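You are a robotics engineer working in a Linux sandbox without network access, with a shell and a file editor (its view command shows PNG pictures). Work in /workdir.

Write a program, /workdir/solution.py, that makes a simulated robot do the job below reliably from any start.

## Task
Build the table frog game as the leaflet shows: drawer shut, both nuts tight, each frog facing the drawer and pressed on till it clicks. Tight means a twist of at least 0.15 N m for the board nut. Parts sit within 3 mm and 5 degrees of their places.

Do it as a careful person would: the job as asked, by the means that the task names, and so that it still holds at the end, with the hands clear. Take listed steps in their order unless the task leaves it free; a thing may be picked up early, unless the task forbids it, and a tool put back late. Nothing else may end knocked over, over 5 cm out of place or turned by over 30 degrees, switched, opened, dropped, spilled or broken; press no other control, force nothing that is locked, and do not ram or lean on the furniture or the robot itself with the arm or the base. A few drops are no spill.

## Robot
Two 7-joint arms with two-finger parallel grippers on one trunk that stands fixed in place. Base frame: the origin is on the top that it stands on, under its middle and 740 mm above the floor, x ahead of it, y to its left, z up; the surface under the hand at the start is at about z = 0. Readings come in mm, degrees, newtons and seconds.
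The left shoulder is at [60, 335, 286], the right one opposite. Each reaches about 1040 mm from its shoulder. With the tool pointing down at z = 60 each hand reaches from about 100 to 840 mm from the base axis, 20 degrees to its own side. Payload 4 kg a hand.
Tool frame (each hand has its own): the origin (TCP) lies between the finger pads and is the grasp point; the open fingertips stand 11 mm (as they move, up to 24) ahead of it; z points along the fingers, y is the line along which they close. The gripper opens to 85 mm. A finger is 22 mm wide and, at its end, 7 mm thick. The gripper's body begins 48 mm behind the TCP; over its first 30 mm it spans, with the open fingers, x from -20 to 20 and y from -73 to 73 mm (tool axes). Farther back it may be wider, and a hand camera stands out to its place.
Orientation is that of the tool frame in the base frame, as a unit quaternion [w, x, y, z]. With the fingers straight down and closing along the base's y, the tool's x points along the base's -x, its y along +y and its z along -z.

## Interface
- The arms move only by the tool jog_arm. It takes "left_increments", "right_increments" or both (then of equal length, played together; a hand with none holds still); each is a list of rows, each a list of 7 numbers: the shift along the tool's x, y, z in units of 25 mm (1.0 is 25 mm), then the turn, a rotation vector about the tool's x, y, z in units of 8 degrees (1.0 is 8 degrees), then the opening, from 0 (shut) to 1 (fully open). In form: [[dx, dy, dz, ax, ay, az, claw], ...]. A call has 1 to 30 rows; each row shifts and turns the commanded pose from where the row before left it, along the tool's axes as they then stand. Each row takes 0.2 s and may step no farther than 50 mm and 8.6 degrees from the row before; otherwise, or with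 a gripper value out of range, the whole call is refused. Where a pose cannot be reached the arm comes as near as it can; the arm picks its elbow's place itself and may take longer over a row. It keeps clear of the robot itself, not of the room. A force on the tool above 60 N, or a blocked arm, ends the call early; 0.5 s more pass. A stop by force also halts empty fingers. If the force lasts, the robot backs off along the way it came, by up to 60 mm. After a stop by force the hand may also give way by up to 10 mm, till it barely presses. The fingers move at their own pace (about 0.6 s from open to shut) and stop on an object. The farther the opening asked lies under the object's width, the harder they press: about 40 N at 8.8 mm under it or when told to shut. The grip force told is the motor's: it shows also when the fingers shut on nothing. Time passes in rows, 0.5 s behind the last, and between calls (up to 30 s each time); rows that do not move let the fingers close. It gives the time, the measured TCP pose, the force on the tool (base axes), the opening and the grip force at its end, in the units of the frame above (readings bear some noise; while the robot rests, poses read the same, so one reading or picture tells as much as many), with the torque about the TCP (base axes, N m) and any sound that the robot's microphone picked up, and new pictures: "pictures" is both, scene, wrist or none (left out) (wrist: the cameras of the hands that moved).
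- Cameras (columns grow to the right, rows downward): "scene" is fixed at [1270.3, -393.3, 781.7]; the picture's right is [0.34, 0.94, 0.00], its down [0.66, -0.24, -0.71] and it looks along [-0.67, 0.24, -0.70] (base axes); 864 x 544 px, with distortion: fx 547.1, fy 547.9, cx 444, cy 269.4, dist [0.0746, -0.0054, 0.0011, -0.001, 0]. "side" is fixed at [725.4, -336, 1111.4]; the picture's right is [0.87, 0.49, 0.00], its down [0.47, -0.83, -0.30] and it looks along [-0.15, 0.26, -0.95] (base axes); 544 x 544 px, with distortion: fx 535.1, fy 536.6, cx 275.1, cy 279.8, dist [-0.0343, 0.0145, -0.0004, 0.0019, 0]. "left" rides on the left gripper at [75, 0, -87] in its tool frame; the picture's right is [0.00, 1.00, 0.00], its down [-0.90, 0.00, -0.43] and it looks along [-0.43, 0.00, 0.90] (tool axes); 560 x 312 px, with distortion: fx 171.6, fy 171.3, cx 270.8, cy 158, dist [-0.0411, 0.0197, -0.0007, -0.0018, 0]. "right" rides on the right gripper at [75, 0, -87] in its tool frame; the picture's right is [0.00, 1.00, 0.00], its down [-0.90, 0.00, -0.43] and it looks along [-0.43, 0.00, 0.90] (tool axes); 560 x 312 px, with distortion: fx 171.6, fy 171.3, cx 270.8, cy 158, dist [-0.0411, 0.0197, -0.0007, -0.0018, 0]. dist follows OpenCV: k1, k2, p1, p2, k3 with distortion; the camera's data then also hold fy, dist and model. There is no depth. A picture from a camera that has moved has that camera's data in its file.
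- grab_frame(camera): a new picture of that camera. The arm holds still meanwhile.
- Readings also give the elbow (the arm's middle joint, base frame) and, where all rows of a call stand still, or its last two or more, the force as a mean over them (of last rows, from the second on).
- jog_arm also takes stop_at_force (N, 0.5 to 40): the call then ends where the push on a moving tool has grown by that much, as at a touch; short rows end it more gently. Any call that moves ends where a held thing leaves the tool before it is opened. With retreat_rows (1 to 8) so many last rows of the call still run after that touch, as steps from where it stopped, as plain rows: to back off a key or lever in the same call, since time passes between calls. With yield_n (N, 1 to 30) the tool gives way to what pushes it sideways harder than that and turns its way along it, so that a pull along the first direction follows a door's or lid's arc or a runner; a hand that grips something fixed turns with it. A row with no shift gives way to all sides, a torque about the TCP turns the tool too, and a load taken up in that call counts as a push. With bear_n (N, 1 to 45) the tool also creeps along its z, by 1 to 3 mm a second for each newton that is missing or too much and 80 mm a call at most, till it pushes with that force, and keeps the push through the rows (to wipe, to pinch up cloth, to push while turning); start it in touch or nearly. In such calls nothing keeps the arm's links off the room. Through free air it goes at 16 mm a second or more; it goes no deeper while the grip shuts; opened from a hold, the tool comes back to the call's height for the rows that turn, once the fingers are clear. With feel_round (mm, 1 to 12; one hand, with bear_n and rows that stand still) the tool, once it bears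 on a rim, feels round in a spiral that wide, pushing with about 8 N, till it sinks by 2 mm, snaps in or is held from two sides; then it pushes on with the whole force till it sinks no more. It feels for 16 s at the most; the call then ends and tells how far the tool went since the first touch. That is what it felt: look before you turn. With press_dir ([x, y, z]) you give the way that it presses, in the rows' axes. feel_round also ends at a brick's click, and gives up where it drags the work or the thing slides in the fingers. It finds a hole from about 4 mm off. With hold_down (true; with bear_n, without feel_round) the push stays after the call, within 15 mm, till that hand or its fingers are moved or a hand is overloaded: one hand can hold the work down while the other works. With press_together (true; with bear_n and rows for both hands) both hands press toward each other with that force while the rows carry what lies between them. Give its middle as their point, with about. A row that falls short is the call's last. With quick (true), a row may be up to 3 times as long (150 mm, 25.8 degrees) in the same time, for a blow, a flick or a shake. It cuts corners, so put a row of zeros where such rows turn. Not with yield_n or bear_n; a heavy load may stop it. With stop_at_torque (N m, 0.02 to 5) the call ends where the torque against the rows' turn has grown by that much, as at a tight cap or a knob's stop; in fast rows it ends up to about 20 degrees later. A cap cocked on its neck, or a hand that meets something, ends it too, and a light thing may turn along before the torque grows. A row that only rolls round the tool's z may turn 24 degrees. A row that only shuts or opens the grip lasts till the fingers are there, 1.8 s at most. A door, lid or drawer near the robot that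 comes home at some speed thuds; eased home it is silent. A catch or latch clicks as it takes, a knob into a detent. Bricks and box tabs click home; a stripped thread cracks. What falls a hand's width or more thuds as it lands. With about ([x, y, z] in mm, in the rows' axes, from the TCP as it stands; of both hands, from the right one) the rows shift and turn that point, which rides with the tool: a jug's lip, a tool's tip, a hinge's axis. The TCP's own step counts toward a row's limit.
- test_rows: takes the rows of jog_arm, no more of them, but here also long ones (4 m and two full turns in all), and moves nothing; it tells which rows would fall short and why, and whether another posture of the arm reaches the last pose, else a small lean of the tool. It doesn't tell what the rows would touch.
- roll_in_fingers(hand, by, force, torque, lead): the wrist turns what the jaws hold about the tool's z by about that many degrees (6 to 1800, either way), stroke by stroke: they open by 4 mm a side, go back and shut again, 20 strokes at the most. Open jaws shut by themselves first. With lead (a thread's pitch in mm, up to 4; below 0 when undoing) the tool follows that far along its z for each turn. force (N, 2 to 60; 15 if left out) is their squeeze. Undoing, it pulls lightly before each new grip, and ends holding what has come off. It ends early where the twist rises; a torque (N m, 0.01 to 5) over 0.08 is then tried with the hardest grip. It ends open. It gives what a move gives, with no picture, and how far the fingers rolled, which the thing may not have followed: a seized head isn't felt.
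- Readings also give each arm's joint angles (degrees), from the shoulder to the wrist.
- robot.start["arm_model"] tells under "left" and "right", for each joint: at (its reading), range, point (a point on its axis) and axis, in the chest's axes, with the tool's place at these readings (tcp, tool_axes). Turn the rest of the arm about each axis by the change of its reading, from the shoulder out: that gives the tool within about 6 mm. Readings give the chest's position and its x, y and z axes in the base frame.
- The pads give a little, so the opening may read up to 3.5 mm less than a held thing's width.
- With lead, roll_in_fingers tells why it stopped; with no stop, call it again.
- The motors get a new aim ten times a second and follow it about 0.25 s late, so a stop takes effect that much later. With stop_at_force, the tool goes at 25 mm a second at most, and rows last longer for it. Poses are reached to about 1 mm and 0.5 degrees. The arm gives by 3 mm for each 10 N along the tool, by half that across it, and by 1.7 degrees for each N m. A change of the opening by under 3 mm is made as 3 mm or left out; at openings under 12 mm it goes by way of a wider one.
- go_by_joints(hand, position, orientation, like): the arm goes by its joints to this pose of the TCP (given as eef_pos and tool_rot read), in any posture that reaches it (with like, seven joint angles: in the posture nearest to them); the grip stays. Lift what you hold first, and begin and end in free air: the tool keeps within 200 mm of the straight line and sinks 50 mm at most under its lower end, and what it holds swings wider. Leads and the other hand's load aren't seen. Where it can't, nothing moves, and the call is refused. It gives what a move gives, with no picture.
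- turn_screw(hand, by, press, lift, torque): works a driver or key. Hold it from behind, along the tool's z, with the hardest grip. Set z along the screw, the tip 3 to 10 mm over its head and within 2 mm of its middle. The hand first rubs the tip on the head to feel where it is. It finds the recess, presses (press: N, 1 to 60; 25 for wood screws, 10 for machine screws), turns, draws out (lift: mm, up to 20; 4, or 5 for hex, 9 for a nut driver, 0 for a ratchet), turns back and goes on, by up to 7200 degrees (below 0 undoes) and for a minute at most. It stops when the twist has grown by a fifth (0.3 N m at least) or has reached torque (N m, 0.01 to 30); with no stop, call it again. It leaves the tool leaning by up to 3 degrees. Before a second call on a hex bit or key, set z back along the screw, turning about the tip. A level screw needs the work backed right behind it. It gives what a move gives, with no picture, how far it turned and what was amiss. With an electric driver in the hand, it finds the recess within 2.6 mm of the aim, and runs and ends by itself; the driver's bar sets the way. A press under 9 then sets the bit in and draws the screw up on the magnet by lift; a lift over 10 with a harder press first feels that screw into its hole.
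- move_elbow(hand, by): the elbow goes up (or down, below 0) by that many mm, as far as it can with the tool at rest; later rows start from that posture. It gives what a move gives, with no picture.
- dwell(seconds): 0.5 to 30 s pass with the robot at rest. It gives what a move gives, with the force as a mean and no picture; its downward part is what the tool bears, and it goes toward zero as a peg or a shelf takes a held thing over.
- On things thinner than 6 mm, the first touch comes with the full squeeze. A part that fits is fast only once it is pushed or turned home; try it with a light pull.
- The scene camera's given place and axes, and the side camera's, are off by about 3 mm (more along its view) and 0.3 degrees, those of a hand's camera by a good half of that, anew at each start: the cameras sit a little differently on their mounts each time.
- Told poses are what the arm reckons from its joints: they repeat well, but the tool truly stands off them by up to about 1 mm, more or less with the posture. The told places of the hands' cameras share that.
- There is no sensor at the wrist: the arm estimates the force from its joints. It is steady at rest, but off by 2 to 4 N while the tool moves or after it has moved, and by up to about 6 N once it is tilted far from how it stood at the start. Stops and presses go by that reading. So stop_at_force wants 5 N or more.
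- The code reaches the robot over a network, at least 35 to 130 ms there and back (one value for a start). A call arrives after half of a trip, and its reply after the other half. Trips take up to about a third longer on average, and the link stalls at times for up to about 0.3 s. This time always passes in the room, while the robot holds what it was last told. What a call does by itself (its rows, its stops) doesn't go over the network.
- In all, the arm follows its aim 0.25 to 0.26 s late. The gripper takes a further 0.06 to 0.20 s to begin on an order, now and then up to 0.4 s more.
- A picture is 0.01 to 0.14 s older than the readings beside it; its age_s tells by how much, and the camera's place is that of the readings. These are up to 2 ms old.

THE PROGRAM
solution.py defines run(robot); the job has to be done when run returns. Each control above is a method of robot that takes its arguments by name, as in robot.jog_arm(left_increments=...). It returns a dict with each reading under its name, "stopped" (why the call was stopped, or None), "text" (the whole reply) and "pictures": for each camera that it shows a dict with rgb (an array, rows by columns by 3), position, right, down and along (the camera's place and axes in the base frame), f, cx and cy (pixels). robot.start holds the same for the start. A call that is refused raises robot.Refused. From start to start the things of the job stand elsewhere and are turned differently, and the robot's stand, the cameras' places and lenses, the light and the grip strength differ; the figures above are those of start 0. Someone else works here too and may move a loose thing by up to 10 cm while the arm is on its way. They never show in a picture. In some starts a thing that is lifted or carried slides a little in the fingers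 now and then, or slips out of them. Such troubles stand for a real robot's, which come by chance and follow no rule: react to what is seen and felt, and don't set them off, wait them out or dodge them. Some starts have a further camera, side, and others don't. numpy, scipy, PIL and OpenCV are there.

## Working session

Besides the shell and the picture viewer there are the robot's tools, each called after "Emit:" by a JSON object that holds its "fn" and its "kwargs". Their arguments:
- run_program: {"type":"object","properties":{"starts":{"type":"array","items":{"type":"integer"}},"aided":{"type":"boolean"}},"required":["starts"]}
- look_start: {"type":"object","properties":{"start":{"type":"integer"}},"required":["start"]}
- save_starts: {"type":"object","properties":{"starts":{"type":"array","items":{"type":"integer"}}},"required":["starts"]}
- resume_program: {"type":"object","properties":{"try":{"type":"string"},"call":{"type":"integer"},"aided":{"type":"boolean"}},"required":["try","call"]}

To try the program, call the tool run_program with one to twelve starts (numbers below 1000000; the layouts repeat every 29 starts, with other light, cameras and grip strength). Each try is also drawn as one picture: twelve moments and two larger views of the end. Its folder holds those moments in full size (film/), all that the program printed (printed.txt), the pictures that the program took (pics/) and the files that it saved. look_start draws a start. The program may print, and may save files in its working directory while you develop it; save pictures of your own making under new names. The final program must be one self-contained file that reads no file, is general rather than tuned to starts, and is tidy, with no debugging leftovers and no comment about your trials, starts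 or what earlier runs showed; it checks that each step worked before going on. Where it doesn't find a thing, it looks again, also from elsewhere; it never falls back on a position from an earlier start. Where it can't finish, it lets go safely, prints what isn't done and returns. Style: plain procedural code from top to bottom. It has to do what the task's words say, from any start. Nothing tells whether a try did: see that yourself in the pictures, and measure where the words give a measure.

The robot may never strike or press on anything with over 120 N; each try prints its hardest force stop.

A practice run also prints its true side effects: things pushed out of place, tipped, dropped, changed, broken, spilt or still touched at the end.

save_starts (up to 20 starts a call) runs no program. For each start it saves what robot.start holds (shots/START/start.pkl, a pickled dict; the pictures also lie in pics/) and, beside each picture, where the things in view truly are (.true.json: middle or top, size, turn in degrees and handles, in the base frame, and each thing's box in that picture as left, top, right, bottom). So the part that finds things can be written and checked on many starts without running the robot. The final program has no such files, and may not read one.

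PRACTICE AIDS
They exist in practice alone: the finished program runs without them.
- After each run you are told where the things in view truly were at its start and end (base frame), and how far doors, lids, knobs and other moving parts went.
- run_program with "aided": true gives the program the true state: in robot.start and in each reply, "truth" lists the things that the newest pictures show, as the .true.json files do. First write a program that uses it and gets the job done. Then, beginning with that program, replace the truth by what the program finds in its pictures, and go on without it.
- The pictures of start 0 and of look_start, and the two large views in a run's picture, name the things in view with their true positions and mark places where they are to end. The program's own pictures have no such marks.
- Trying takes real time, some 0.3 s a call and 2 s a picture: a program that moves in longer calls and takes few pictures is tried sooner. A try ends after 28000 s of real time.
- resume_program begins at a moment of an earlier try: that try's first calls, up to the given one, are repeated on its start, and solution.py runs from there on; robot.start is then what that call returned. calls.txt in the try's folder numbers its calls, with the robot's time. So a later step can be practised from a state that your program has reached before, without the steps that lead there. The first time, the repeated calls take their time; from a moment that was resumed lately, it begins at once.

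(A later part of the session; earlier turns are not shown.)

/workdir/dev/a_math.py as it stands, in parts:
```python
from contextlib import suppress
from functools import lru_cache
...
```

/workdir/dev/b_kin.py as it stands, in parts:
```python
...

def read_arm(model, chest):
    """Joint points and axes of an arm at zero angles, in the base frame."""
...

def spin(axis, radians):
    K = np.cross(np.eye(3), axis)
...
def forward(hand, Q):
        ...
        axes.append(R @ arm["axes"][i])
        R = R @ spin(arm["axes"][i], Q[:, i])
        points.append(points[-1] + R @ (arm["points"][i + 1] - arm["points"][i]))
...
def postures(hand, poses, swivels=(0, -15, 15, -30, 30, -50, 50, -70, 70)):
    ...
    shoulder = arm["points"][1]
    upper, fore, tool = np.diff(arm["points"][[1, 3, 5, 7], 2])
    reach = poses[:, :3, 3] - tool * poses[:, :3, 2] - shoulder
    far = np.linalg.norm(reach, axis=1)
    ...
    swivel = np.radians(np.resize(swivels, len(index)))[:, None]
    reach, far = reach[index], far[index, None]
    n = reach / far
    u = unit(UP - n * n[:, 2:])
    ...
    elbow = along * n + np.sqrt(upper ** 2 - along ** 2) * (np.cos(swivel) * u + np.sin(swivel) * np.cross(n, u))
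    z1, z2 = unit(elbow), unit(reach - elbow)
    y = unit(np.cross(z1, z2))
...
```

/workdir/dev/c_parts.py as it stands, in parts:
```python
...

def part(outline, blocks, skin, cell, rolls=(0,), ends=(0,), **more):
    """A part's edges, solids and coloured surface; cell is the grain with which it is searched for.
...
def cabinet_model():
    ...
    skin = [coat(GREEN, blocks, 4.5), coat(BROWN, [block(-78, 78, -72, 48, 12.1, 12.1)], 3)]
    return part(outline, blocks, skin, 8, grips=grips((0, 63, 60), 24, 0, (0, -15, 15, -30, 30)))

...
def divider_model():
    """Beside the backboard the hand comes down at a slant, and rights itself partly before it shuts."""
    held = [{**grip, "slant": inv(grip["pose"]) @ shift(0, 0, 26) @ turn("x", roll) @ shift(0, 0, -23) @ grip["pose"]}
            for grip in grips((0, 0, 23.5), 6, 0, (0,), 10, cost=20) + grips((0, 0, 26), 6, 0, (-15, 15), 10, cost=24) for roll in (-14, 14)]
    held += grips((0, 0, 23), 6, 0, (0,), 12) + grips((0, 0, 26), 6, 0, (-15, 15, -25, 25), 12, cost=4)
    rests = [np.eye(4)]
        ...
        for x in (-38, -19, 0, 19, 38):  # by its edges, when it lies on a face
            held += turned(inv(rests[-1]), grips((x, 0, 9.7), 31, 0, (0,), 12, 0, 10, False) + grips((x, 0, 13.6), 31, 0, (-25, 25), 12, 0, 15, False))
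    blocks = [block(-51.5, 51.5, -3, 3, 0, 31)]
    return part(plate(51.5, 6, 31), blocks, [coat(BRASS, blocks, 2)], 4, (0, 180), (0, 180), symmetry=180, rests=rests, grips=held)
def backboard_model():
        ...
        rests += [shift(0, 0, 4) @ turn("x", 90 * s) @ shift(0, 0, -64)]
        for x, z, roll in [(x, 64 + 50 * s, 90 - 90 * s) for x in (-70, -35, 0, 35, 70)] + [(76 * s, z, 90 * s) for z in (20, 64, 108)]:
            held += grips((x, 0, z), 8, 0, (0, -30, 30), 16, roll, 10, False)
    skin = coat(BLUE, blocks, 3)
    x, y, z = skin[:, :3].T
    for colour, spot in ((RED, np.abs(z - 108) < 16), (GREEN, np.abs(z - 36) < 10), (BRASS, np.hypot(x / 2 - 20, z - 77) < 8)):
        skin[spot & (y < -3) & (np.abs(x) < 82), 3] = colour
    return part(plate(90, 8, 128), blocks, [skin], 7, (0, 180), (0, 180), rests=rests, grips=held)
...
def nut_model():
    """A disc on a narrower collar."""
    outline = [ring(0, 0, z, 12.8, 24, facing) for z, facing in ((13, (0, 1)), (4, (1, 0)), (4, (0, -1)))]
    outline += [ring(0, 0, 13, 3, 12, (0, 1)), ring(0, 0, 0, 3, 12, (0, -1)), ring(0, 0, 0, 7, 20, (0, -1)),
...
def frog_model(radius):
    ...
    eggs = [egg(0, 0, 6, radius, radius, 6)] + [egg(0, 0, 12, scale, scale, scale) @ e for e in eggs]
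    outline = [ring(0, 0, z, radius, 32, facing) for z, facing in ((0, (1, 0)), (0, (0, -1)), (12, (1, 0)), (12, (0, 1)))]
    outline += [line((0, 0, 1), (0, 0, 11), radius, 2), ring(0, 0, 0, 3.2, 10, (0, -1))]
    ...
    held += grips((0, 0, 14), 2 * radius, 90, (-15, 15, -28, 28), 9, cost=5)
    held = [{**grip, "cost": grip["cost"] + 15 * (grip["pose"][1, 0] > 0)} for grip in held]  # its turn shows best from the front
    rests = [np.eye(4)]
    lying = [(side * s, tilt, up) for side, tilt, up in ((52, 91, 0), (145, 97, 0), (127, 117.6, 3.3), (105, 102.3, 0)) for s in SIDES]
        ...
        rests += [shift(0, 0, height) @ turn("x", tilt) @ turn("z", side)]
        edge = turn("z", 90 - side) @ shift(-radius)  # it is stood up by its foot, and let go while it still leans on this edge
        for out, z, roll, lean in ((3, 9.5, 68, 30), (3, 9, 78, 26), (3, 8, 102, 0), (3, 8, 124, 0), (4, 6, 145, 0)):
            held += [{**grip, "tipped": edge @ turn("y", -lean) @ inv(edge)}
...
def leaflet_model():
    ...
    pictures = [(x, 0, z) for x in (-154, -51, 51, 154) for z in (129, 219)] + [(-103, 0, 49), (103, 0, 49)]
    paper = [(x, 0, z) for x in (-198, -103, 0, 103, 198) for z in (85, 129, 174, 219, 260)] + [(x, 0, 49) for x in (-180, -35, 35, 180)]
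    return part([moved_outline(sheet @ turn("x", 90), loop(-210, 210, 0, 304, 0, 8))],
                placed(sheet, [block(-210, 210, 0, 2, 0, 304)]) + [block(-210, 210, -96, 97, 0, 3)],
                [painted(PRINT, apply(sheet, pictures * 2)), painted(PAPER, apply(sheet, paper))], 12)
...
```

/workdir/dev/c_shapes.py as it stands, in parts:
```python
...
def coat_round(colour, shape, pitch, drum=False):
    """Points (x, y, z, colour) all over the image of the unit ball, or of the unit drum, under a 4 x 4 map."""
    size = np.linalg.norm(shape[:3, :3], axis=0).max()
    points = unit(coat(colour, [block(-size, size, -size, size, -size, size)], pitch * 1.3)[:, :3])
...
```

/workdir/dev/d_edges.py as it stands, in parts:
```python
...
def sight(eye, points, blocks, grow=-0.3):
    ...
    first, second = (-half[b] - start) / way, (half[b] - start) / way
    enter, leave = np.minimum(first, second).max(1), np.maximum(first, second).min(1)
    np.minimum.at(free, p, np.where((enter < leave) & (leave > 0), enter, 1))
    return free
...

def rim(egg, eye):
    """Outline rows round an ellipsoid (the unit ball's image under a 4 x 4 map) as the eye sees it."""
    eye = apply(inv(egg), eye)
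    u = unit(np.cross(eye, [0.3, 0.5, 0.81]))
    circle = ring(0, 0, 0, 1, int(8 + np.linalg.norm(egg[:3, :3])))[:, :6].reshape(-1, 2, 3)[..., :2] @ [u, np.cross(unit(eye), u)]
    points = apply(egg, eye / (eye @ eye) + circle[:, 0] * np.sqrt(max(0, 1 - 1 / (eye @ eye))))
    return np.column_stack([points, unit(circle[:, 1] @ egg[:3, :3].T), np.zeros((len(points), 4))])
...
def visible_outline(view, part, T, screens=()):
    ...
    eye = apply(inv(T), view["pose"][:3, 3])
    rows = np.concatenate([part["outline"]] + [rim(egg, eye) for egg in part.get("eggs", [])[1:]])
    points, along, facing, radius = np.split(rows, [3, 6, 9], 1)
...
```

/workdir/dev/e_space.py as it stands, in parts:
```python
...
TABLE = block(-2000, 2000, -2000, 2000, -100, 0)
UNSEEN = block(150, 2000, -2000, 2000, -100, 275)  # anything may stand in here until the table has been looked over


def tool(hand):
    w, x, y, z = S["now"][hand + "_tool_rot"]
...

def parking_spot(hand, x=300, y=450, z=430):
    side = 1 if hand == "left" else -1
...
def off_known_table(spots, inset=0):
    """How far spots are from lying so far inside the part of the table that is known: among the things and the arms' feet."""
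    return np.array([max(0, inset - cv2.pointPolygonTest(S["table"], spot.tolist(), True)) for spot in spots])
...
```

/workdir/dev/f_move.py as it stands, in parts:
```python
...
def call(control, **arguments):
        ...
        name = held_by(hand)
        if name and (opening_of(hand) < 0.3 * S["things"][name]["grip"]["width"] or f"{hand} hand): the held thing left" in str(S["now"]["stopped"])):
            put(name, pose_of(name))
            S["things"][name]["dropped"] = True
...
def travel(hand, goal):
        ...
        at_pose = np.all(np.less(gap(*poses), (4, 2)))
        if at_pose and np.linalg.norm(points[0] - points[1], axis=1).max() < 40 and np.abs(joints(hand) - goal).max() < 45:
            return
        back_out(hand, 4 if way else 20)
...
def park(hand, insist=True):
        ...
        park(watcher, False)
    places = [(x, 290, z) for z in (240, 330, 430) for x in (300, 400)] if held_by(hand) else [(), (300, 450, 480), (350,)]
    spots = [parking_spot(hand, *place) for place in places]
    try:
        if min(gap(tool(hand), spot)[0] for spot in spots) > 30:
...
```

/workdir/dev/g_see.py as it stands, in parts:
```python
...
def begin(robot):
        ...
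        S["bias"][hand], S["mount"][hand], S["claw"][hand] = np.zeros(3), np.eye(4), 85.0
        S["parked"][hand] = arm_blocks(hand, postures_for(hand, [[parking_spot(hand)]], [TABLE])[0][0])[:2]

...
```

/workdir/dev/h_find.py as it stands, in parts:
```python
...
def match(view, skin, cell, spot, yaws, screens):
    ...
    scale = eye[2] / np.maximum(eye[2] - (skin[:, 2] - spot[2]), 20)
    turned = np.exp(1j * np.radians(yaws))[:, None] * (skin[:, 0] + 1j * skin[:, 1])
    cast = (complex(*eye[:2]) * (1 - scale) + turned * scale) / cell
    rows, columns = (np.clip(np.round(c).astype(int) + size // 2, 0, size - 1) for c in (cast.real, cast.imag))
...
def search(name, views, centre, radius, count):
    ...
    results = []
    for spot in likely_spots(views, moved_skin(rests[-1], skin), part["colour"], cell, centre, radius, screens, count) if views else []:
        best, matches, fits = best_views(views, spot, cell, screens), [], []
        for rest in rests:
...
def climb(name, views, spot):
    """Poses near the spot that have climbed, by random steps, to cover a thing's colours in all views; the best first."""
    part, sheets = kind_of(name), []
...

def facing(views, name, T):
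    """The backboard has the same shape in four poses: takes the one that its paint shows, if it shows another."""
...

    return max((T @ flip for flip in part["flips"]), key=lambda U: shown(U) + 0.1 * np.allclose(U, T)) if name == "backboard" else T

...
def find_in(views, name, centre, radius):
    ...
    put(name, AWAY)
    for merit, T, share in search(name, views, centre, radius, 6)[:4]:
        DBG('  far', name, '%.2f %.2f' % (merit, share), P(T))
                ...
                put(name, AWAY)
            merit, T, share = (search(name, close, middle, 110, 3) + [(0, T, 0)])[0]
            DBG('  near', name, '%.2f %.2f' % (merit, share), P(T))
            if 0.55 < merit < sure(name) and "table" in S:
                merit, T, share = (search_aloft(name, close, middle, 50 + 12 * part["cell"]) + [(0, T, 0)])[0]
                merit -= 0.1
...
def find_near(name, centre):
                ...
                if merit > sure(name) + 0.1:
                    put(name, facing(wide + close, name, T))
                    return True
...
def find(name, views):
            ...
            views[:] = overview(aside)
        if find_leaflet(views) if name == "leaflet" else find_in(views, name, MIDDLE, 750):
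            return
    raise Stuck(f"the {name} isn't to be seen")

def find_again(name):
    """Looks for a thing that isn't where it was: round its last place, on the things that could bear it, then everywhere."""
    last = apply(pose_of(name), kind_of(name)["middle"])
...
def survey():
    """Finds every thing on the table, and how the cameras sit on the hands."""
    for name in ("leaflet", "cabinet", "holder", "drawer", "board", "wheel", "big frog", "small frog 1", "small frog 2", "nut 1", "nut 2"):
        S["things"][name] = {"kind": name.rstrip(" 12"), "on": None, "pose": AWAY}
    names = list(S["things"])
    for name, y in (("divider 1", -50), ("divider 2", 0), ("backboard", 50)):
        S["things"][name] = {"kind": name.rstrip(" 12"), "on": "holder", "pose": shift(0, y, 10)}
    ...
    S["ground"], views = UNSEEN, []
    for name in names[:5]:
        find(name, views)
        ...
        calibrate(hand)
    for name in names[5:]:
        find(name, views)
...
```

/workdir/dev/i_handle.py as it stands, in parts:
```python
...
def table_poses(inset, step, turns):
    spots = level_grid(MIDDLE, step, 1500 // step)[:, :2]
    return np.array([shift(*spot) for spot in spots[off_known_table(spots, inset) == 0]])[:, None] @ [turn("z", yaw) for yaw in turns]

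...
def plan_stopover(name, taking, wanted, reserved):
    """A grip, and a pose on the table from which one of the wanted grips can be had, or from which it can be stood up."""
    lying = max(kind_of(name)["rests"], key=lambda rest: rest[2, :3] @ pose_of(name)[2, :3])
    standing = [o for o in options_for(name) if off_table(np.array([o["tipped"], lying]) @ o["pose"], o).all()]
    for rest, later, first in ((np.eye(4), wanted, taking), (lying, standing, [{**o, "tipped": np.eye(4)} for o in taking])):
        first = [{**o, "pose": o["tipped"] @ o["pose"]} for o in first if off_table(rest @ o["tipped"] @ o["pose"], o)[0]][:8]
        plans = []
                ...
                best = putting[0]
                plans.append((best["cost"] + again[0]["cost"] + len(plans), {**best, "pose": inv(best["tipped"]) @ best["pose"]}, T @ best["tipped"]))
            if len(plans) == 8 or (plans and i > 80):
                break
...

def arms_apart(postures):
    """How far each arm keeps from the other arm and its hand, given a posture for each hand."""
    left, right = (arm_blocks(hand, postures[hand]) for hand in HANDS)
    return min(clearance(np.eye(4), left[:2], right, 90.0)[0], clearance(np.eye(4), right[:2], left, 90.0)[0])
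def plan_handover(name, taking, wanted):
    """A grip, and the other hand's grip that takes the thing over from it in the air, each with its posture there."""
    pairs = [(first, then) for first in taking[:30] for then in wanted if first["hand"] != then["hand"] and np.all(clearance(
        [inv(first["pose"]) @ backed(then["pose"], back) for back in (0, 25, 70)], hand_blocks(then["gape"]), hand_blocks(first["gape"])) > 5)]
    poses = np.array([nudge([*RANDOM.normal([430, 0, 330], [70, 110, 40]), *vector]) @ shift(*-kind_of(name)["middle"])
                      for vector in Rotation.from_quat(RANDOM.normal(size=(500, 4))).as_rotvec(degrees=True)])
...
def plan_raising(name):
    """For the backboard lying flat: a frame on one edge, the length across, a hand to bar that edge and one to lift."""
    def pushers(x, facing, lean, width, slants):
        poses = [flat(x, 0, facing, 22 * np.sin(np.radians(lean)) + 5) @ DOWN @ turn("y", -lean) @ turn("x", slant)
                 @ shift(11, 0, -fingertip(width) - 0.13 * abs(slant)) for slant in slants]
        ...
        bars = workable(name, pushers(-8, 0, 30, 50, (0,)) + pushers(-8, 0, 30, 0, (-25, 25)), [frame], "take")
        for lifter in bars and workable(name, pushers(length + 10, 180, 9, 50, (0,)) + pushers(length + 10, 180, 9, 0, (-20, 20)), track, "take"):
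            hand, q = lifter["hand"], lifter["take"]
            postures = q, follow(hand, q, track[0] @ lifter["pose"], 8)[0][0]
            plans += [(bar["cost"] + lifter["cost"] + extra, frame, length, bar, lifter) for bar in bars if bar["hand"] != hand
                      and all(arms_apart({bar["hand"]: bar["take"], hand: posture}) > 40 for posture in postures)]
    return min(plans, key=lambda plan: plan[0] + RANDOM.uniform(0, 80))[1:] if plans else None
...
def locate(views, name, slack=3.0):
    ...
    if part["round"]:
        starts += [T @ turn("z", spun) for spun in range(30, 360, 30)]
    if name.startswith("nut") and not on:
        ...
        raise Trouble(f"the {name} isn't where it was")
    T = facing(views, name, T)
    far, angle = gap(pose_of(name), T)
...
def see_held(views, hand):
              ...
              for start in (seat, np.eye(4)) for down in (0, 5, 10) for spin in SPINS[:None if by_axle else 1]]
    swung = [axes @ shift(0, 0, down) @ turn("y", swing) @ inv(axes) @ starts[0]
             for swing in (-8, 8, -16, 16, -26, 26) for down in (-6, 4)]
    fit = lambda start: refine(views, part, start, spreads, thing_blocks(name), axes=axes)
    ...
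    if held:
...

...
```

```bash
cd /workdir && python3 - <<'E'
import re
exec(open('tools/ed.py').read())
redef('a_math','wrap','')
# names that shadow each other
p='dev/c_parts.py'; s=open(p).read(); s=s.replace('def part(','def model(').replace('return part(','return model('); 
s=s.replace("for z, facing in","for z, side in").replace("24, facing)","24, side)").replace("32, facing)","32, side)"); open(p,'w').write(s)
sub('b_kin','def read_arm(model, chest)','def read_arm(told, chest)')
sub('b_kin','model[','told[',0)
sub('b_kin','def spin(axis, radians)','def rotations(axis, radians)'); sub('b_kin','R @ spin(','R @ rotations(')
sub('h_find','def facing(','def by_paint(')
for f in ('h_find','i_handle'): sub(f,'facing(views, name, T)','by_paint(views, name, T)',0)
sub('h_find','facing(wide','by_paint(wide')
sub('b_kin','upper, fore, tool = ','upper, fore, palm = '); sub('b_kin','- tool * poses','- palm * poses')
sub('b_kin','''    reach = poses[:, :3, 3] - palm * poses[:, :3, 2] - shoulder
    far = np.linalg.norm(reach, axis=1)''','''    span = poses[:, :3, 3] - palm * poses[:, :3, 2] - shoulder
    far = np.linalg.norm(span, axis=1)''')
sub('b_kin','''    reach, far = reach[index], far[index, None]
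    n = reach / far''','''    span, far = span[index], far[index, None]
    n = span / far'''); sub('b_kin','unit(reach - elbow)','unit(span - elbow)')
p='dev/c_shapes.py'; s=open(p).read(); s=re.sub(r'\bswing\b','angle',s); open(p,'w').write(s)
p='dev/d_edges.py'; s=open(p).read()
s=s.replace('enter, leave =','near, far =').replace('np.where((enter < leave) & (leave > 0), enter, 1)','np.where((near < far) & (far > 0), near, 1)')
s=s.replace('def rim(egg, eye)','def rim(shape, eye)').replace('inv(egg)','inv(shape)').replace('egg[:3, :3]','shape[:3, :3]').replace('apply(egg, eye /','apply(shape, eye /').replace('rim(egg, eye) for egg in','rim(shape, eye) for shape in')
s=re.sub(r'\bpick\b','best',s); s=re.sub(r'\breach\b','window',s); s=s.replace('reaches','windows'); open(p,'w').write(s)
sub('h_find','reaches','windows',0)
sub('h_find','''    turned = np.exp''','''    spots = np.exp'''); sub('h_find','+ turned * scale','+ spots * scale')
sub('h_find','for spun in range(30, 360, 30)','for yaw in range(30, 360, 30)'); sub('h_find','turn("z", spun)','turn("z", yaw)')
sub('i_handle','T @ turn("z", spun) for spun in','T @ turn("z", yaw) for yaw in')
sub('i_handle','''turn("y", swing) @ inv(axes) @ starts[0]
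             for swing in''','''turn("y", angle) @ inv(axes) @ starts[0]
             for angle in''')
sub('i_handle','''def arms_apart(postures):''','''def arms_apart(Q):'''); sub('i_handle','arm_blocks(hand, postures[hand])','arm_blocks(hand, Q[hand])')
sub('i_handle','postures = q, follow','ends = q, follow'); sub('i_handle','for posture in postures)]','for posture in ends)]')
E
python3 - <<'E'
import sys; sys.path.insert(0,'/workdir/tools')
import build
for f in build.LIB:
    for i,l in enumerate(open(f'/workdir/dev/{f}.py').read().split('\n'),1):
        if len(l)>120 and not l.strip().startswith('DBG'): print(f[0],i,len(l),l.strip()[:45])
E
```

```text
c 28 137 "colour": np.bincount(colours, np.where(colou
c 29 125 "flips": [shift(*middle) @ turn("z", end) @ t
c 35 125 line((-81, -75, 52), (81, -75, 52)), line((-8
c 48 123 outline = [cage(-88, 88, -58, -50, 0, 38), li
c 57 136 outline += [loop(a * s, b * s, c, d, 34, 3) f
c 59 128 held += grips((26 * s, -43.65, 26), 28.7, 0, 
c 60 126 held += [grip for y in (0, 30) for grip in gr
c 76 135 skin += [coat_round(BROWN, egg(x, y, 8.1, r, 
c 83 138 return model([cage(-60, 60, -70, 70, 0, 10)] 
c 95 141 for grip in grips((0, 0, 23.5), 6, 0, (0,), 1
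c 101 136 held += [grip for roll in (25, 55, 90, 125) f
c 103 151 held += turned(inv(rests[-1]), grips((x, 0, 9
c 105 132 return model(plate(51.5, 6, 31), blocks, [coa
c 116 136 for x, z, roll in [(x, 64 + 50 * s, 90 - 90 *
c 120 127 for colour, spot in ((RED, np.abs(z - 108) < 
c 136 131 blocks = [b for T in blades for b in placed(T
c 140 121 return model(outline, blocks, [coat(RED, bloc
c 154 139 return model(outline, [block(-9, 9, -9, 9, 4,
c 173 136 held = [grip for closing in (90, 75, 105) for
c 175 130 held = [{**grip, "cost": grip["cost"] + 15 * 
c 177 135 lying = [(side * s, tilt, up) for side, tilt,
c 181 128 edge = turn("z", 90 - side) @ shift(-radius) 
c 184 126 for grip in grips(apply(edge, (radius + out, 
c 193 137 paper = [(x, 0, z) for x in (-198, -103, 0, 1
d 59 133 circle = ring(0, 0, 0, 1, int(8 + np.linalg.n
d 80 129 seen[seen] = ~(behind_eggs(eye, points[seen],
e 103 123 (frames, half, radius), (still_frames, still_
e 105 132 offset = (frames[:, :, :3, 3] @ still_frames[
e 144 126 """How far spots are from lying so far inside
e 235 125 path = path[next(j for j in range(len(path) -
f 26 150 if name and (opening_of(hand) < 0.3 * S["thin
f 96 122 rooms = np.where(arrived & (joint_room(hand, 
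f 108 123 if at_pose and np.linalg.norm(points[0] - poi
f 147 123 places = [(x, 290, z) for z in (240, 330, 430
g 11 123 pose[:3, :3] = Rotation.from_matrix(np.column
g 13 126 "K": np.array([[picture["f"], 0, picture["cx"
g 65 122 blind = np.array([hidden(eye, point + np.arra
g 67 128 hand = hand or min(HANDS, key=lambda h: np.so
h 82 136 pairs = [(drawn == c, EVIDENCE[c][seen]) for 
h 90 125 return {**kind_of(name), "blocks": blocks_on(
h 111 123 x, share = fit_outline([(view, part, lambda x
h 137 136 for spot in likely_spots(views, moved_skin(re
h 141 122 scores = np.mean([match(view, lying[np.argsor
h 185 122 """Poses near the spot that have climbed, by 
h 192 140 sheets.append((frame[:3, :3], np.linalg.norm(
h 204 123 in zip(cover(sheets, skin, span / 15, spot, t
h 214 130 votes = np.array([sum(worth * (free > 1) for 
h 215 125 votes = ndimage.gaussian_filter(np.maximum(vo
h 237 123 fits.append(fit(score, T @ shift(*part["middl
h 256 132 return max((T @ flip for flip in part["flips"
h 318 135 seen = {z: np.array([colours_at(view, level_g
h 319 126 layers = [(EVIDENCE[int(c)][seen[z]].sum(0) /
h 324 132 T, share = refine_on_table(views, part, flat(
h 341 125 """Looks for a thing that isn't where it was:
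h 343 127 spots = ([last] if is_found(name) else []) + 
h 379 139 for name in ("leaflet", "cabinet", "holder", 
i 32 124 mine = [option for option in options if optio
i 34 125 paths = np.array([[T @ pose for T in track] +
i 35 129 rooms = np.array([clearance(path, hand_blocks
i 57 134 return np.array([shift(*spot) for spot in spo
i 74 126 cost = awkwardness(frames[:, :2, 3]) - 0.4 * 
i 80 122 """A grip, and a pose on the table from which
i 83 125 for rest, later, first in ((np.eye(4), wanted
i 84 126 first = [{**o, "pose": o["tipped"] @ o["pose"
i 91 150 plans.append((best["cost"] + again[0]["cost"]
i 107 125 pairs = [(first, then) for first in taking[:3
i 108 143 [inv(first["pose"]) @ backed(then["pose"], ba
i 116 124 (A, a), (B, b) = (postures_for(o["hand"], [[b
i 120 136 plans.append((a[i] + b[i] + pair[0]["cost"] +
i 143 146 for lifter in bars and workable(name, pushers
i 146 127 plans += [(bar["cost"] + lifter["cost"] + ext
i 158 137 fits = [refine(views, KINDS["wheel"], T @ spu
i 228 133 spreads = [len(views), 0.5, 4, 0.5 if part["r
i 238 122 T, share = fits[np.argmax([share + 0.03 * (i 
i 395 134 glide(hand, *[move @ tool(hand) for move in m
i 406 123 """Shifts the hand that presses on a plate's 
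i 410 138 starts = [foot @ shift(off) @ turn("y", lean)
i 411 125 T, share = max((refine(views, part, start, [4
i 413 125 overhang = 2 * apply(T, part["middle"])[2] * 
i 421 121 """Pushes a lying plate against one hand's fi
i 451 126 """Moves a thing toward where one of the want
i 503 122 """Brings an empty hand, in the best of these
i 517 126 busy = [(frame, half, radius + 40) for frame,
i 519 126 for aside in (0, -20, 20, -40, 40, -55, 55) f
j 14 123 WORKROOM = [block(-95, 95, -75, 75, 0, 150), 
j 48 153 point, way = ((0, 70, 0), (0, -1, 0)) if name
j 85 126 cost += np.where((fixed > 8) & (off_known_tab
j 95 124 S["things"] = {name: {**thing, "pose": AWAY} 
k 57 140 step = {"drawer": fit_drawer, "nut": fit_nut,
```

```bash
cd /workdir && python3 - <<'E'
exec(open('tools/ed.py').read())
sub('a_math','from contextlib import suppress','''"""Builds the table frog game.

The program keeps a model of every part, finds the parts by their colours and fits their outlines to pictures.
It moves the cabinet to where there is room, then puts the parts in, in the leaflet's order. Each part is looked at
before it is taken, in the fingers and after it has been put in; what isn't as it should be is done anew.
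"""
from contextlib import suppress''')
# docstrings that were too long
sub('e_space','"""How far spots are from lying so far inside the part of the table that is known: among the things and the arms\' feet."""','"""How far spots are from lying by inset inside the part of the table that is known to be there."""')
sub('h_find','"""Poses near the spot that have climbed, by random steps, to cover a thing\'s colours in all views; the best first."""','"""Poses near the spot that have climbed, by random steps, to cover a thing\'s colours in all views."""')
sub('h_find','"""Looks for a thing that isn\'t where it was: round its last place, on the things that could bear it, then everywhere."""','"""Looks for a thing that isn\'t where it was: round its last place, on what could bear it, then everywhere."""')
sub('i_handle','"""A grip, and a pose on the table from which one of the wanted grips can be had, or from which it can be stood up."""','"""A grip, and a pose on the table in which the thing can be taken by a wanted grip, or else be stood up."""')
sub('i_handle','"""Shifts the hand that presses on a plate\'s upper edge till it is seen upright; foot\'s y runs along its lower edge."""','"""Shifts the hand that presses on a plate\'s upper edge till it is seen upright; foot\'s y is the lower edge."""')
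sub('i_handle','"""Pushes a lying plate against one hand\'s fingertips, and tips it up with the other\'s till it stands on its edge."""','"""Pushes a lying plate against one hand\'s fingertips, and tips it up with the other\'s till it stands."""')
sub('i_handle','"""Moves a thing toward where one of the wanted grips gets at it: to a free spot, into the other hand or into the open."""','"""Moves a thing toward where a wanted grip gets at it: to a free spot, into the other hand or into the open."""')
sub('i_handle','"""Brings an empty hand, in the best of these grips, to the last of a thing\'s poses; returns the hand and the grip."""','"""Brings an empty hand, in the best of these grips, to the last of a thing\'s poses; returns hand and grip."""')
# clearer forms
sub('c_parts','''        edge = turn("z", 90 - side) @ shift(-radius)  # it is stood up by its foot, and let go while it still leans on this edge
''','''        # It is stood up by its foot, and let go while it still leans on this edge.
        edge = turn("z", 90 - side) @ shift(-radius)
''')
sub('c_parts','''    held = [{**grip, "cost": grip["cost"] + 15 * (grip["pose"][1, 0] > 0)} for grip in held]  # its turn shows best from the front
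''','''    for grip in held:
        grip["cost"] += 15 * (grip["pose"][1, 0] > 0)  # its turn shows best from the front
''')
sub('c_parts','''            held += turned(inv(rests[-1]), grips((x, 0, 9.7), 31, 0, (0,), 12, 0, 10, False) + grips((x, 0, 13.6), 31, 0, (-25, 25), 12, 0, 15, False))
''','''            held += turned(inv(rests[-1]), grips((x, 0, 9.7), 31, 0, (0,), 12, 0, 10, False))
            held += turned(inv(rests[-1]), grips((x, 0, 13.6), 31, 0, (-25, 25), 12, 0, 15, False))
''')
sub('c_parts','''    held = [{**grip, "slant": inv(grip["pose"]) @ shift(0, 0, 26) @ turn("x", roll) @ shift(0, 0, -23) @ grip["pose"]}
            for grip in grips((0, 0, 23.5), 6, 0, (0,), 10, cost=20) + grips((0, 0, 26), 6, 0, (-15, 15), 10, cost=24) for roll in (-14, 14)]
''','''    narrow = grips((0, 0, 23.5), 6, 0, (0,), 10, cost=20) + grips((0, 0, 26), 6, 0, (-15, 15), 10, cost=24)
    held = [{**grip, "slant": inv(grip["pose"]) @ shift(0, 0, 26) @ turn("x", roll) @ shift(0, 0, -23) @ grip["pose"]}
            for grip in narrow for roll in (-14, 14)]
''')
sub('c_parts','''        for x, z, roll in [(x, 64 + 50 * s, 90 - 90 * s) for x in (-70, -35, 0, 35, 70)] + [(76 * s, z, 90 * s) for z in (20, 64, 108)]:
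''','''        rim_spots = [(x, 64 + 50 * s, 90 - 90 * s) for x in (-70, -35, 0, 35, 70)]
        for x, z, roll in rim_spots + [(76 * s, z, 90 * s) for z in (20, 64, 108)]:
''')
sub('c_parts','''    for colour, spot in ((RED, np.abs(z - 108) < 16), (GREEN, np.abs(z - 36) < 10), (BRASS, np.hypot(x / 2 - 20, z - 77) < 8)):
''','''    paint = {RED: np.abs(z - 108) < 16, GREEN: np.abs(z - 36) < 10, BRASS: np.hypot(x / 2 - 20, z - 77) < 8}
    for colour, spot in paint.items():
''')
sub('c_parts','''    return model([cage(-60, 60, -70, 70, 0, 10)] + [loop(-60, 60, *rail, 22, 6) for rail in rails], blocks, [coat(BROWN, blocks, 3.5)], 6)''',
'''    outline = [cage(-60, 60, -70, 70, 0, 10)] + [loop(-60, 60, *rail, 22, 6) for rail in rails]
    return model(outline, blocks, [coat(BROWN, blocks, 3.5)], 6)''')
sub('c_parts','''    return model(outline, [block(-9, 9, -9, 9, 4, 9, 4)], [coat_round(BRASS, shape, 0.9, True) for shape in (disc, egg(0, 0, 2, 7, 7, 2))],
                2, symmetry=10, eggs=[disc], rests=[np.eye(4), shift(0, 0, 13) @ turn("x", 180)], grips=held)''',
'''    skin = [coat_round(BRASS, shape, 0.9, True) for shape in (disc, egg(0, 0, 2, 7, 7, 2))]
    rests = [np.eye(4), shift(0, 0, 13) @ turn("x", 180)]
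    return model(outline, [block(-9, 9, -9, 9, 4, 9, 4)], skin, 2, symmetry=10, eggs=[disc], rests=rests, grips=held)''')
sub('c_parts','''    paper = [(x, 0, z) for x in (-198, -103, 0, 103, 198) for z in (85, 129, 174, 219, 260)] + [(x, 0, 49) for x in (-180, -35, 35, 180)]
''','''    paper = [(x, 0, z) for x in (-198, -103, 0, 103, 198) for z in (85, 129, 174, 219, 260)]
    paper += [(x, 0, 49) for x in (-180, -35, 35, 180)]
''')
sub('f_move','''        if name and (opening_of(hand) < 0.3 * S["things"][name]["grip"]["width"] or f"{hand} hand): the held thing left" in str(S["now"]["stopped"])):
''','''        slipped = f"{hand} hand): the held thing left" in str(S["now"]["stopped"])
        if name and (slipped or opening_of(hand) < 0.3 * S["things"][name]["grip"]["width"]):
''')
sub('f_move','''        if at_pose and np.linalg.norm(points[0] - points[1], axis=1).max() < 40 and np.abs(joints(hand) - goal).max() < 45:
''','''        in_posture = np.linalg.norm(points[0] - points[1], axis=1).max() < 40 and np.abs(joints(hand) - goal).max() < 45
        if at_pose and in_posture:
''')
sub('f_move','''    places = [(x, 290, z) for z in (240, 330, 430) for x in (300, 400)] if held_by(hand) else [(), (300, 450, 480), (350,)]
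    spots = [parking_spot(hand, *place) for place in places]
''','''    spots = [parking_spot(hand, *place) for place in (PARKING_LOADED if held_by(hand) else PARKING)]
''')
sub('e_space','def parking_spot(hand, x=300, y=450, z=430):','def parking_spot(hand, x, y, z):')
sub('e_space','''UNSEEN = block(150, 2000, -2000, 2000, -100, 275)  # anything may stand in here until the table has been looked over
''','''UNSEEN = block(150, 2000, -2000, 2000, -100, 275)  # anything may stand in here until the table has been looked over
PARKING = [(300, 450, 430), (300, 450, 480), (350, 450, 430)]  # of the left hand; the right one's are opposite
PARKING_LOADED = [(x, 290, z) for z in (240, 330, 430) for x in (300, 400)]
''')
sub('g_see','''        S["parked"][hand] = arm_blocks(hand, postures_for(hand, [[parking_spot(hand)]], [TABLE])[0][0])[:2]''',
'''        Q, _ = postures_for(hand, [[parking_spot(hand, *PARKING[0])]], [TABLE])
        S["parked"][hand] = arm_blocks(hand, Q[0])[:2]''')
sub('h_find','''    for spot in likely_spots(views, moved_skin(rests[-1], skin), part["colour"], cell, centre, radius, screens, count) if views else []:
''','''    if not views:
        return results
    for spot in likely_spots(views, moved_skin(rests[-1], skin), part["colour"], cell, centre, radius, screens, count):
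''')
sub('h_find','''    return max((T @ flip for flip in part["flips"]), key=lambda U: shown(U) + 0.1 * np.allclose(U, T)) if name == "backboard" else T''',
'''    if name != "backboard":
        return T
    return max((T @ flip for flip in part["flips"]), key=lambda U: shown(U) + 0.1 * np.allclose(U, T))''')
sub('h_find','''        if find_leaflet(views) if name == "leaflet" else find_in(views, name, MIDDLE, 750):
            return
''','''        found = find_leaflet(views) if name == "leaflet" else find_in(views, name, MIDDLE, 750)
        if found:
            return
''')
sub('h_find','''    for name in ("leaflet", "cabinet", "holder", "drawer", "board", "wheel", "big frog", "small frog 1", "small frog 2", "nut 1", "nut 2"):
        S["things"][name] = {"kind": name.rstrip(" 12"), "on": None, "pose": AWAY}
    names = list(S["things"])
''','''    large = ("leaflet", "cabinet", "holder", "drawer", "board")
    small = ("wheel", "big frog", "small frog 1", "small frog 2", "nut 1", "nut 2")
    for name in large + small:
        S["things"][name] = {"kind": name.rstrip(" 12"), "on": None, "pose": AWAY}
''')
sub('h_find','names[:5]','large'); sub('h_find','names[5:]','small')
sub('h_find','for merit, T, share in search(name, views, centre, radius, 6)[:4]:','for merit, T, _ in search(name, views, centre, radius, 6)[:4]:')
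sub('h_find','merit, T, share = (search(name, close','merit, T, _ = (search(name, close'); sub('h_find','merit, T, share = (search_aloft(','merit, T, _ = (search_aloft(')
for w in ('far','near','aloft'): sub('h_find',"DBG('  %s', name, '%%.2f %%.2f' %% (merit, share)"%w,"DBG('  %s', name, '%%.2f' %% merit"%w)
sub('i_handle','''                plans.append((best["cost"] + again[0]["cost"] + len(plans), {**best, "pose": inv(best["tipped"]) @ best["pose"]}, T @ best["tipped"]))
''','''                option = {**best, "pose": inv(best["tipped"]) @ best["pose"]}
                plans.append((best["cost"] + again[0]["cost"] + len(plans), option, T @ best["tipped"]))
''')
sub('i_handle','''    for rest, later, first in ((np.eye(4), wanted, taking), (lying, standing, [{**o, "tipped": np.eye(4)} for o in taking])):
''','''    untipped = [{**o, "tipped": np.eye(4)} for o in taking]
    for rest, later, first in ((np.eye(4), wanted, taking), (lying, standing, untipped)):
''')
sub('i_handle','''    pairs = [(first, then) for first in taking[:30] for then in wanted if first["hand"] != then["hand"] and np.all(clearance(
        [inv(first["pose"]) @ backed(then["pose"], back) for back in (0, 25, 70)], hand_blocks(then["gape"]), hand_blocks(first["gape"])) > 5)]
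''','''    def have_room(first, then):
        way = [inv(first["pose"]) @ backed(then["pose"], back) for back in (0, 25, 70)]
        return np.all(clearance(way, hand_blocks(then["gape"]), hand_blocks(first["gape"])) > 5)

    pairs = [(first, then) for first in taking[:30] for then in wanted
             if first["hand"] != then["hand"] and have_room(first, then)]
''')
sub('i_handle','''        for lifter in bars and workable(name, pushers(length + 10, 180, 9, 50, (0,)) + pushers(length + 10, 180, 9, 0, (-20, 20)), track, "take"):
''','''        lifters = pushers(length + 10, 180, 9, 50, (0,)) + pushers(length + 10, 180, 9, 0, (-20, 20))
        for lifter in bars and workable(name, lifters, track, "take"):
''')
sub('i_handle','def pushers(x, facing, lean','def pushers(x, yaw, lean'); sub('i_handle','flat(x, 0, facing, 22','flat(x, 0, yaw, 22')
sub('i_handle','''    return None if not taking and takings(name, options_for(name)) else drag(name)''','''    if taking or not takings(name, options_for(name)):
        drag(name)''')
sub('i_handle','''        return set_down(option["hand"], T)''','''        set_down(option["hand"], T)
        return''')
sub('i_handle','''            return pick(name, then)''','''            pick(name, then)
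            return''')
sub('i_handle','''        return raise_plate(name, *raising)
    if taking or''','''        raise_plate(name, *raising)
    elif taking or''')
sub('j_job','''    if name.startswith(("divider", "backboard")):
        places += [("holder", shift(0, y, 10), 3) for y in (-50, 0, 50)]
    point, way = ((0, 70, 0), (0, -1, 0)) if name == "drawer" else ((0, 0, 0), UP) if name.startswith(("divider", "backboard")) else (part["middle"], UP)
''','''    point, way = ((0, 70, 0), (0, -1, 0)) if name == "drawer" else (part["middle"], UP)
    if name in PLATES:
        point = (0, 0, 0)
        places += [("holder", shift(0, y, 10), 3) for y in (-50, 0, 50)]
''')
sub('j_job','''    if name.startswith(("divider", "backboard")):
        watch''','''    if name in PLATES:
        watch''')
sub('j_job','name.startswith(("nut", "small frog", "big frog"))\n            near','name in FASTENED\n            near')
sub('j_job','not name.startswith(("nut", "small frog", "big frog")))','name not in FASTENED)')
sub('j_job','''                return put(name, pose_of(base) @ goal @ (shift(off[0, 3]) if upright else off), base)
    return None''','''                put(name, pose_of(base) @ goal @ (shift(off[0, 3]) if upright else off), base)
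                return''')
sub('j_job','''WORKROOM = [block(-95, 95, -75, 75, 0, 150), block(-100, 100, -255, -75, 0, 150),  # the cabinet and the drawer's way to it
            block(''','''PLATES = ("divider 1", "divider 2", "backboard")  # they come standing in the holder
FASTENED = ("nut 1", "nut 2", "small frog 1", "small frog 2", "big frog")  # they have to be tight, or to click
WORKROOM = [block(-95, 95, -75, 75, 0, 150),  # the cabinet
            block(-100, 100, -255, -75, 0, 150),  # the drawer's way to it
            block(''')
sub('k_run','''    for name in PLACES:
        step = {"drawer": fit_drawer, "nut": fit_nut, "small frog": fit_frog, "big frog": fit_frog}.get(S["things"][name]["kind"], lower_in)
''','''    steps = {"drawer": fit_drawer, "nut": fit_nut, "small frog": fit_frog, "big frog": fit_frog}
    for name in PLACES:
        step = steps.get(S["things"][name]["kind"], lower_in)
''')
sub('k_run','print(f"{trouble}"[:50])','print(trouble)')
E
cat > tools/wrap.py <<'E'
import sys,io,ast,tokenize
sys.path.insert(0,'/workdir/tools'); import build
def once(src):
    lines=src.split('\n'); stack=[]; cands={}; prev=None
    for t in tokenize.generate_tokens(io.StringIO(src).readline):
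        r,c=t.start
        if stack and prev is not None and prev.end[0]==r and t.type not in (tokenize.NL,tokenize.COMMENT) and t.string not in ')]},':
            kind=0 if t.string=='for' else 1 if prev.string==',' else 1.5 if t.string in('if','else','and','or') else 3 if t.string in('+','@','*','-','&','/') and lines[r-1][c+len(t.string)]==' ' else None
            if kind is not None: cands.setdefault(r,[]).append((len(stack),kind,c,stack[-1][1]+1))
        if t.type==tokenize.OP and t.string in '([{': stack.append(t.start)
        if t.type==tokenize.OP and t.string in ')]}': stack.pop()
        prev=t if t.type!=tokenize.NL else None
    for r,l in enumerate(lines,1):
        if len(l)>120 and not l.strip().startswith('DBG'):
            ok=[(d*2.0+k*0.6-c*0.001+3*(ind>75),c,ind) for d,k,c,ind in cands.get(r,[]) if c<=121 and ind+len(l)-c<=120 and ind<c]
            nxt=lines[r] if r<len(lines) else ''
            if ok:
                _,c,ind=min(ok)
                if l.count('(')+l.count('[')+l.count('{')>l.count(')')+l.count(']')+l.count('}') and l[c:].count('(')+l[c:].count('[')>l[c:].count(')')+l[c:].count(']'): print('OPEN',l.strip()); continue
                lines[r-1:r]=[l[:c].rstrip(),' '*ind+l[c:]]; return '\n'.join(lines)
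    return None
for f in build.LIB:
    p=f'/workdir/dev/{f}.py'; s=s0=open(p).read()
    while True:
        n=once(s)
        if n is None: break
        s=n
    assert ast.dump(ast.parse(s))==ast.dump(ast.parse(s0)); open(p,'w').write(s)
    for l in s.split('\n'):
        if len(l)>120 and not l.strip().startswith('DBG'): print(f,l)
E
mkdir -p /tmp/pre && cp dev/*.py /tmp/pre/ && python3 tools/wrap.py | sort | uniq; for f in dev/[a-k]_*.py; do diff /tmp/pre/$(basename $f) $f | grep '^>' | cut -c3-; done
```

```text
d_edges     circle = ring(0, 0, 0, 1, int(8 + np.linalg.norm(shape[:3, :3])))[:, :6].reshape(-1, 2, 3)[..., :2] @ [u, np.cross(unit(eye), u)]
            "colour": np.bincount(colours, np.where(colours == BROWN, 1e-3, 1)).argmax(),
            "palette": EVIDENCE[np.unique(colours)].max(0),
            "flips": [shift(*middle) @ turn("z", end) @ turn("x", roll) @ shift(*-middle) for end in ends
                      for roll in rolls],
               line((-81, -75, 52), (81, -75, 52)), line((-81, -63, 52), (81, -63, 52)),
               line((-95, -75, 12), (95, -75, 12)),
    outline = [cage(-88, 88, -58, -50, 0, 38), line((-80, 76, 36), (80, 76, 36)),
               line((-80, 76, 0), (80, 76, 0), pitch=8),
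        outline += [loop(a * s, b * s, c, d, 34, 3) for a, b in ((18.5, 22.6), (29.5, 33.5))
                    for c, d in ((-35.3, -29.3), (63.3, 69.3))]
        held += grips((26 * s, -43.65, 26), 28.7, 0, leans, 8) + grips((26 * s, 69.65, 23), 12.7, 0, leans, cost=2,
                                                                       final=False)
        held += [grip for y in (0, 30)
                 for grip in grips((76.7 * s, y, 23), 6.6, 90, leans, 20, cost=2 + y / 10, final=False)]
    skin += [coat_round(BROWN, egg(x, y, 8.1, r, r, 0.05), 2, True)
             for x, y, r in ((0, -27.5, 17), (52, -23.5, 15), (-52, -23.5, 15))]
        held += [grip for roll in (25, 55, 90, 125)
                 for grip in grips((42 * s, 0, 24 - roll / 11), 6, 0, (0,), 12, roll * s, 10, False)]
    return model(plate(51.5, 6, 31), blocks, [coat(BRASS, blocks, 2)], 4, (0, 180), (0, 180), symmetry=180, rests=rests,
                 grips=held)
    blocks = [b for T in blades
              for b in placed(T, [block(-16.5, 16.5, -16, 16, -2, 2)])] + [block(-29, 29, -2.5, 2.5, 10.2, 15.2)]
    return model(outline, blocks, [coat(RED, blocks[:2], 1.2)], 2, (0, 90, 180, 270), (0, 180), symmetry=180,
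                 grips=held)
    held = [grip for closing in (90, 75, 105)
            for grip in grips((0, 0, 11.5), 2 * radius, closing, (0,), 9, cost=abs(closing - 90) / 3)]
    lying = [(side * s, tilt, up) for side, tilt, up in ((52, 91, 0), (145, 97, 0), (127, 117.6, 3.3), (105, 102.3, 0))
             for s in SIDES]
                     for grip in grips(apply(edge, (radius + out, 0, z)), 2 * radius, 90 - side, (0,), 18, roll,
                                       final=False)]
    seen[seen] = ~(behind_eggs(eye, points[seen], part["eggs"]) if "eggs" in part
                   else hidden(eye, points[seen], part["blocks"]))
    (frames, half, radius), (still_frames, still_half, still_radius) = ([*map(np.array, zip(*b))]
                                                                        for b in (moving, still))
    offset = (frames[:, :, :3, 3]
              @ still_frames[:, :3, :3].transpose(1, 0, 2).reshape(3, -1)).reshape(len(poses), len(half), -1, 3)
                    path = path[next(j for j in range(len(path) - 1, 0, -1) if j == 1
                                     or free_share(path[0], path[j]) == 1):]
        rooms = np.where(arrived & (joint_room(hand, Q) > 0), clearance(poses, moving, still),
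                         -50).reshape(len(ways), -1)
    pose[:3,
         :3] = Rotation.from_matrix(np.column_stack([picture["right"], picture["down"], picture["along"]])).as_matrix()
            "K": np.array([[picture["f"], 0, picture["cx"]], [0, picture.get("fy", picture["f"]), picture["cy"]],
                           [0, 0, 1]]),
    blind = np.array([hidden(eye, point + np.array([[0, 0, 10.0]]), screens, 20)[0]
                      for eye in (poses @ MOUNT)[:, :3, 3]])
    hand = hand or min(HANDS, key=lambda h: np.sort(reach(h, poses)[1] + cost)[:8].clip(0, 250).sum() + 2000
                       * bool(held_by(h)))
    pairs = [(drawn == c, EVIDENCE[c][seen])
             for c in own] + [(around, -0.5 * (seen > GREY) - 0.5 * (EVIDENCE[own].max(0)[seen] > 0.5))]
    return {**kind_of(name), "blocks": blocks_on(name),
            "skin": np.concatenate([moved_skin(T, p["skin"]) for T, p in parts]),
    x, share = fit_outline([(view, part, lambda x: middle @ nudge(x) @ rest, screens) for view in views], spreads,
                           windows)
            scores = np.mean([match(view, lying[np.argsort(lying[:, 2])], cell, spot, yaws, screens) for view in best],
                             0)
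        sheets.append((frame[:3, :3], np.linalg.norm(eye - spot),
                       *novelty(view, name, apply(frame, level_grid((0, 0, 0), span / 15, 64)))))
            in zip(cover(sheets, skin, span / 15, spot, turns, middles)[1], middles + spot,
                   turns.as_rotvec(degrees=True))]
    votes = np.array([sum(worth * (free > 1) for worth, free in (novelty(view, name, grid) for view in views))
                      for grid in grids])
    votes = ndimage.gaussian_filter(np.maximum(votes - 1, 0).reshape(-1, 64, 64), 8 * span / radius,
                                    mode="constant").ravel()
            fits.append(fit(score,
                            T @ shift(*part["middle"]) @ nudge(RANDOM.normal(0, 2.5, 6)) @ shift(*-part["middle"])))
    seen = {z: np.array([colours_at(view, level_grid(MIDDLE + z * UP, cell, size), [])[0] for view in views])
            for z in set(skin[:, 2])}
    layers = [(EVIDENCE[int(c)][seen[z]].sum(0) / (np.sum(seen[z] > 0, 0) + 1.5)).reshape(size, size)
              for z, c in skin[:, 2:]]
    T, share = refine_on_table(views, part, flat(*MIDDLE[:2] + (np.array(place) - size // 2) * cell, yaws[i]), [],
                               (12, 8, 5, 3, 2))
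    spots = ([last] if is_found(name) else []) + [pose_of(bearer)[:3, 3]
                                                  for bearer in ("cabinet", "holder") if bearer != name]
        mine = [option
                for option in options if option["hand"] == hand and off_table(track[-1] @ option["pose"], option)[0]]
        paths = np.array([[T @ pose for T in track] + [backed(track[-1] @ pose, d) for d in (20, 45, 70)]
                          for pose in poses])
        rooms = np.array([clearance(path, hand_blocks(o["gape"]), still + [column(hand)]).min()
                          for o, path in zip(mine, paths)])
    return np.array([shift(*spot) for spot in spots[off_known_table(spots, inset) == 0]])[:, None] @ [turn("z", yaw)
                                                                                                      for yaw in turns]
    cost = awkwardness(frames[:, :2,
                              3]) - 0.4 * room + 0.01 * np.linalg.norm(frames[:, :2, 3] - pose_of(name)[:2, 3], axis=1)
        first = [{**o, "pose": o["tipped"] @ o["pose"]}
                 for o in first if off_table(rest @ o["tipped"] @ o["pose"], o)[0]][:8]
            (A, a), (B, b) = (postures_for(o["hand"], [[backed(T @ o["pose"], back) for back in backs] for T in fit],
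                                           still)
                    plans.append((a[i] + b[i] + pair[0]["cost"] + pair[1]["cost"], {**pair[0], "put": A[i]},
                                  {**pair[1], "take": B[i]}))
            plans += [(bar["cost"] + lifter["cost"] + extra, frame, length, bar, lifter)
                      for bar in bars if bar["hand"] != hand
    fits = [refine(views, KINDS["wheel"], T @ spun(spin), [*spreads[:3], 8, *spreads[3:]], thing_blocks("wheel"),
                   (4, 3, 2, 1.5, 1.5), T)
    spreads = [len(views), 0.5, 4, 0.5 if part["round"] else 1.5, 4,
               0.01 if part["symmetry"] <= 10 else 8 if part["round"] else 1.5]
    T, share = fits[np.argmax([share + 0.03 * (i == 0) - 0.08 * (i >= len(starts))
                               for i, (_, share) in enumerate(fits)])]
            glide(hand, *[move @ tool(hand) for move in moves[::-1]], pace=8, bear_n=7,
                  press_dir=(-UP @ tool(hand)[:3, :3]).tolist())
        starts = [foot @ shift(off) @ turn("y", lean) @ inv(foot) @ pose_of(name) for off in (0, -6, 6, 12)
                  for lean in range(-12, 13, 4)]
        T, share = max((refine(views, part, start, [4, 6, 1, 0.5, 3, 3], thing_blocks(name), axes=foot)
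                        for start in starts),
        overhang = 2 * apply(T, part["middle"])[2] * np.sin(np.radians(rotvec(inv(foot) @ T @ inv(pose_of(name))
                                                                              @ foot)[1]))
    busy = [(frame, half, radius + 40)
            for frame, half, radius in arm] + placed(tool(hand), hand_blocks(85) + blocks_on(hand))
             for aside in (0, -20, 20, -40, 40, -55, 55) for distance, lean in ((270, -30), (330, -25))
             for face in (90, 270)]
    cost += np.where((fixed > 8) & (off_known_table((poses @ shift(0, -170))[:, :2, 3], 50) == 0), 0.3 * (60 - fixed),
                     np.inf)
        S["things"] = {name: {**thing, "pose": AWAY} if name in blocking else dict(thing)
                       for name, thing in things.items()}
```

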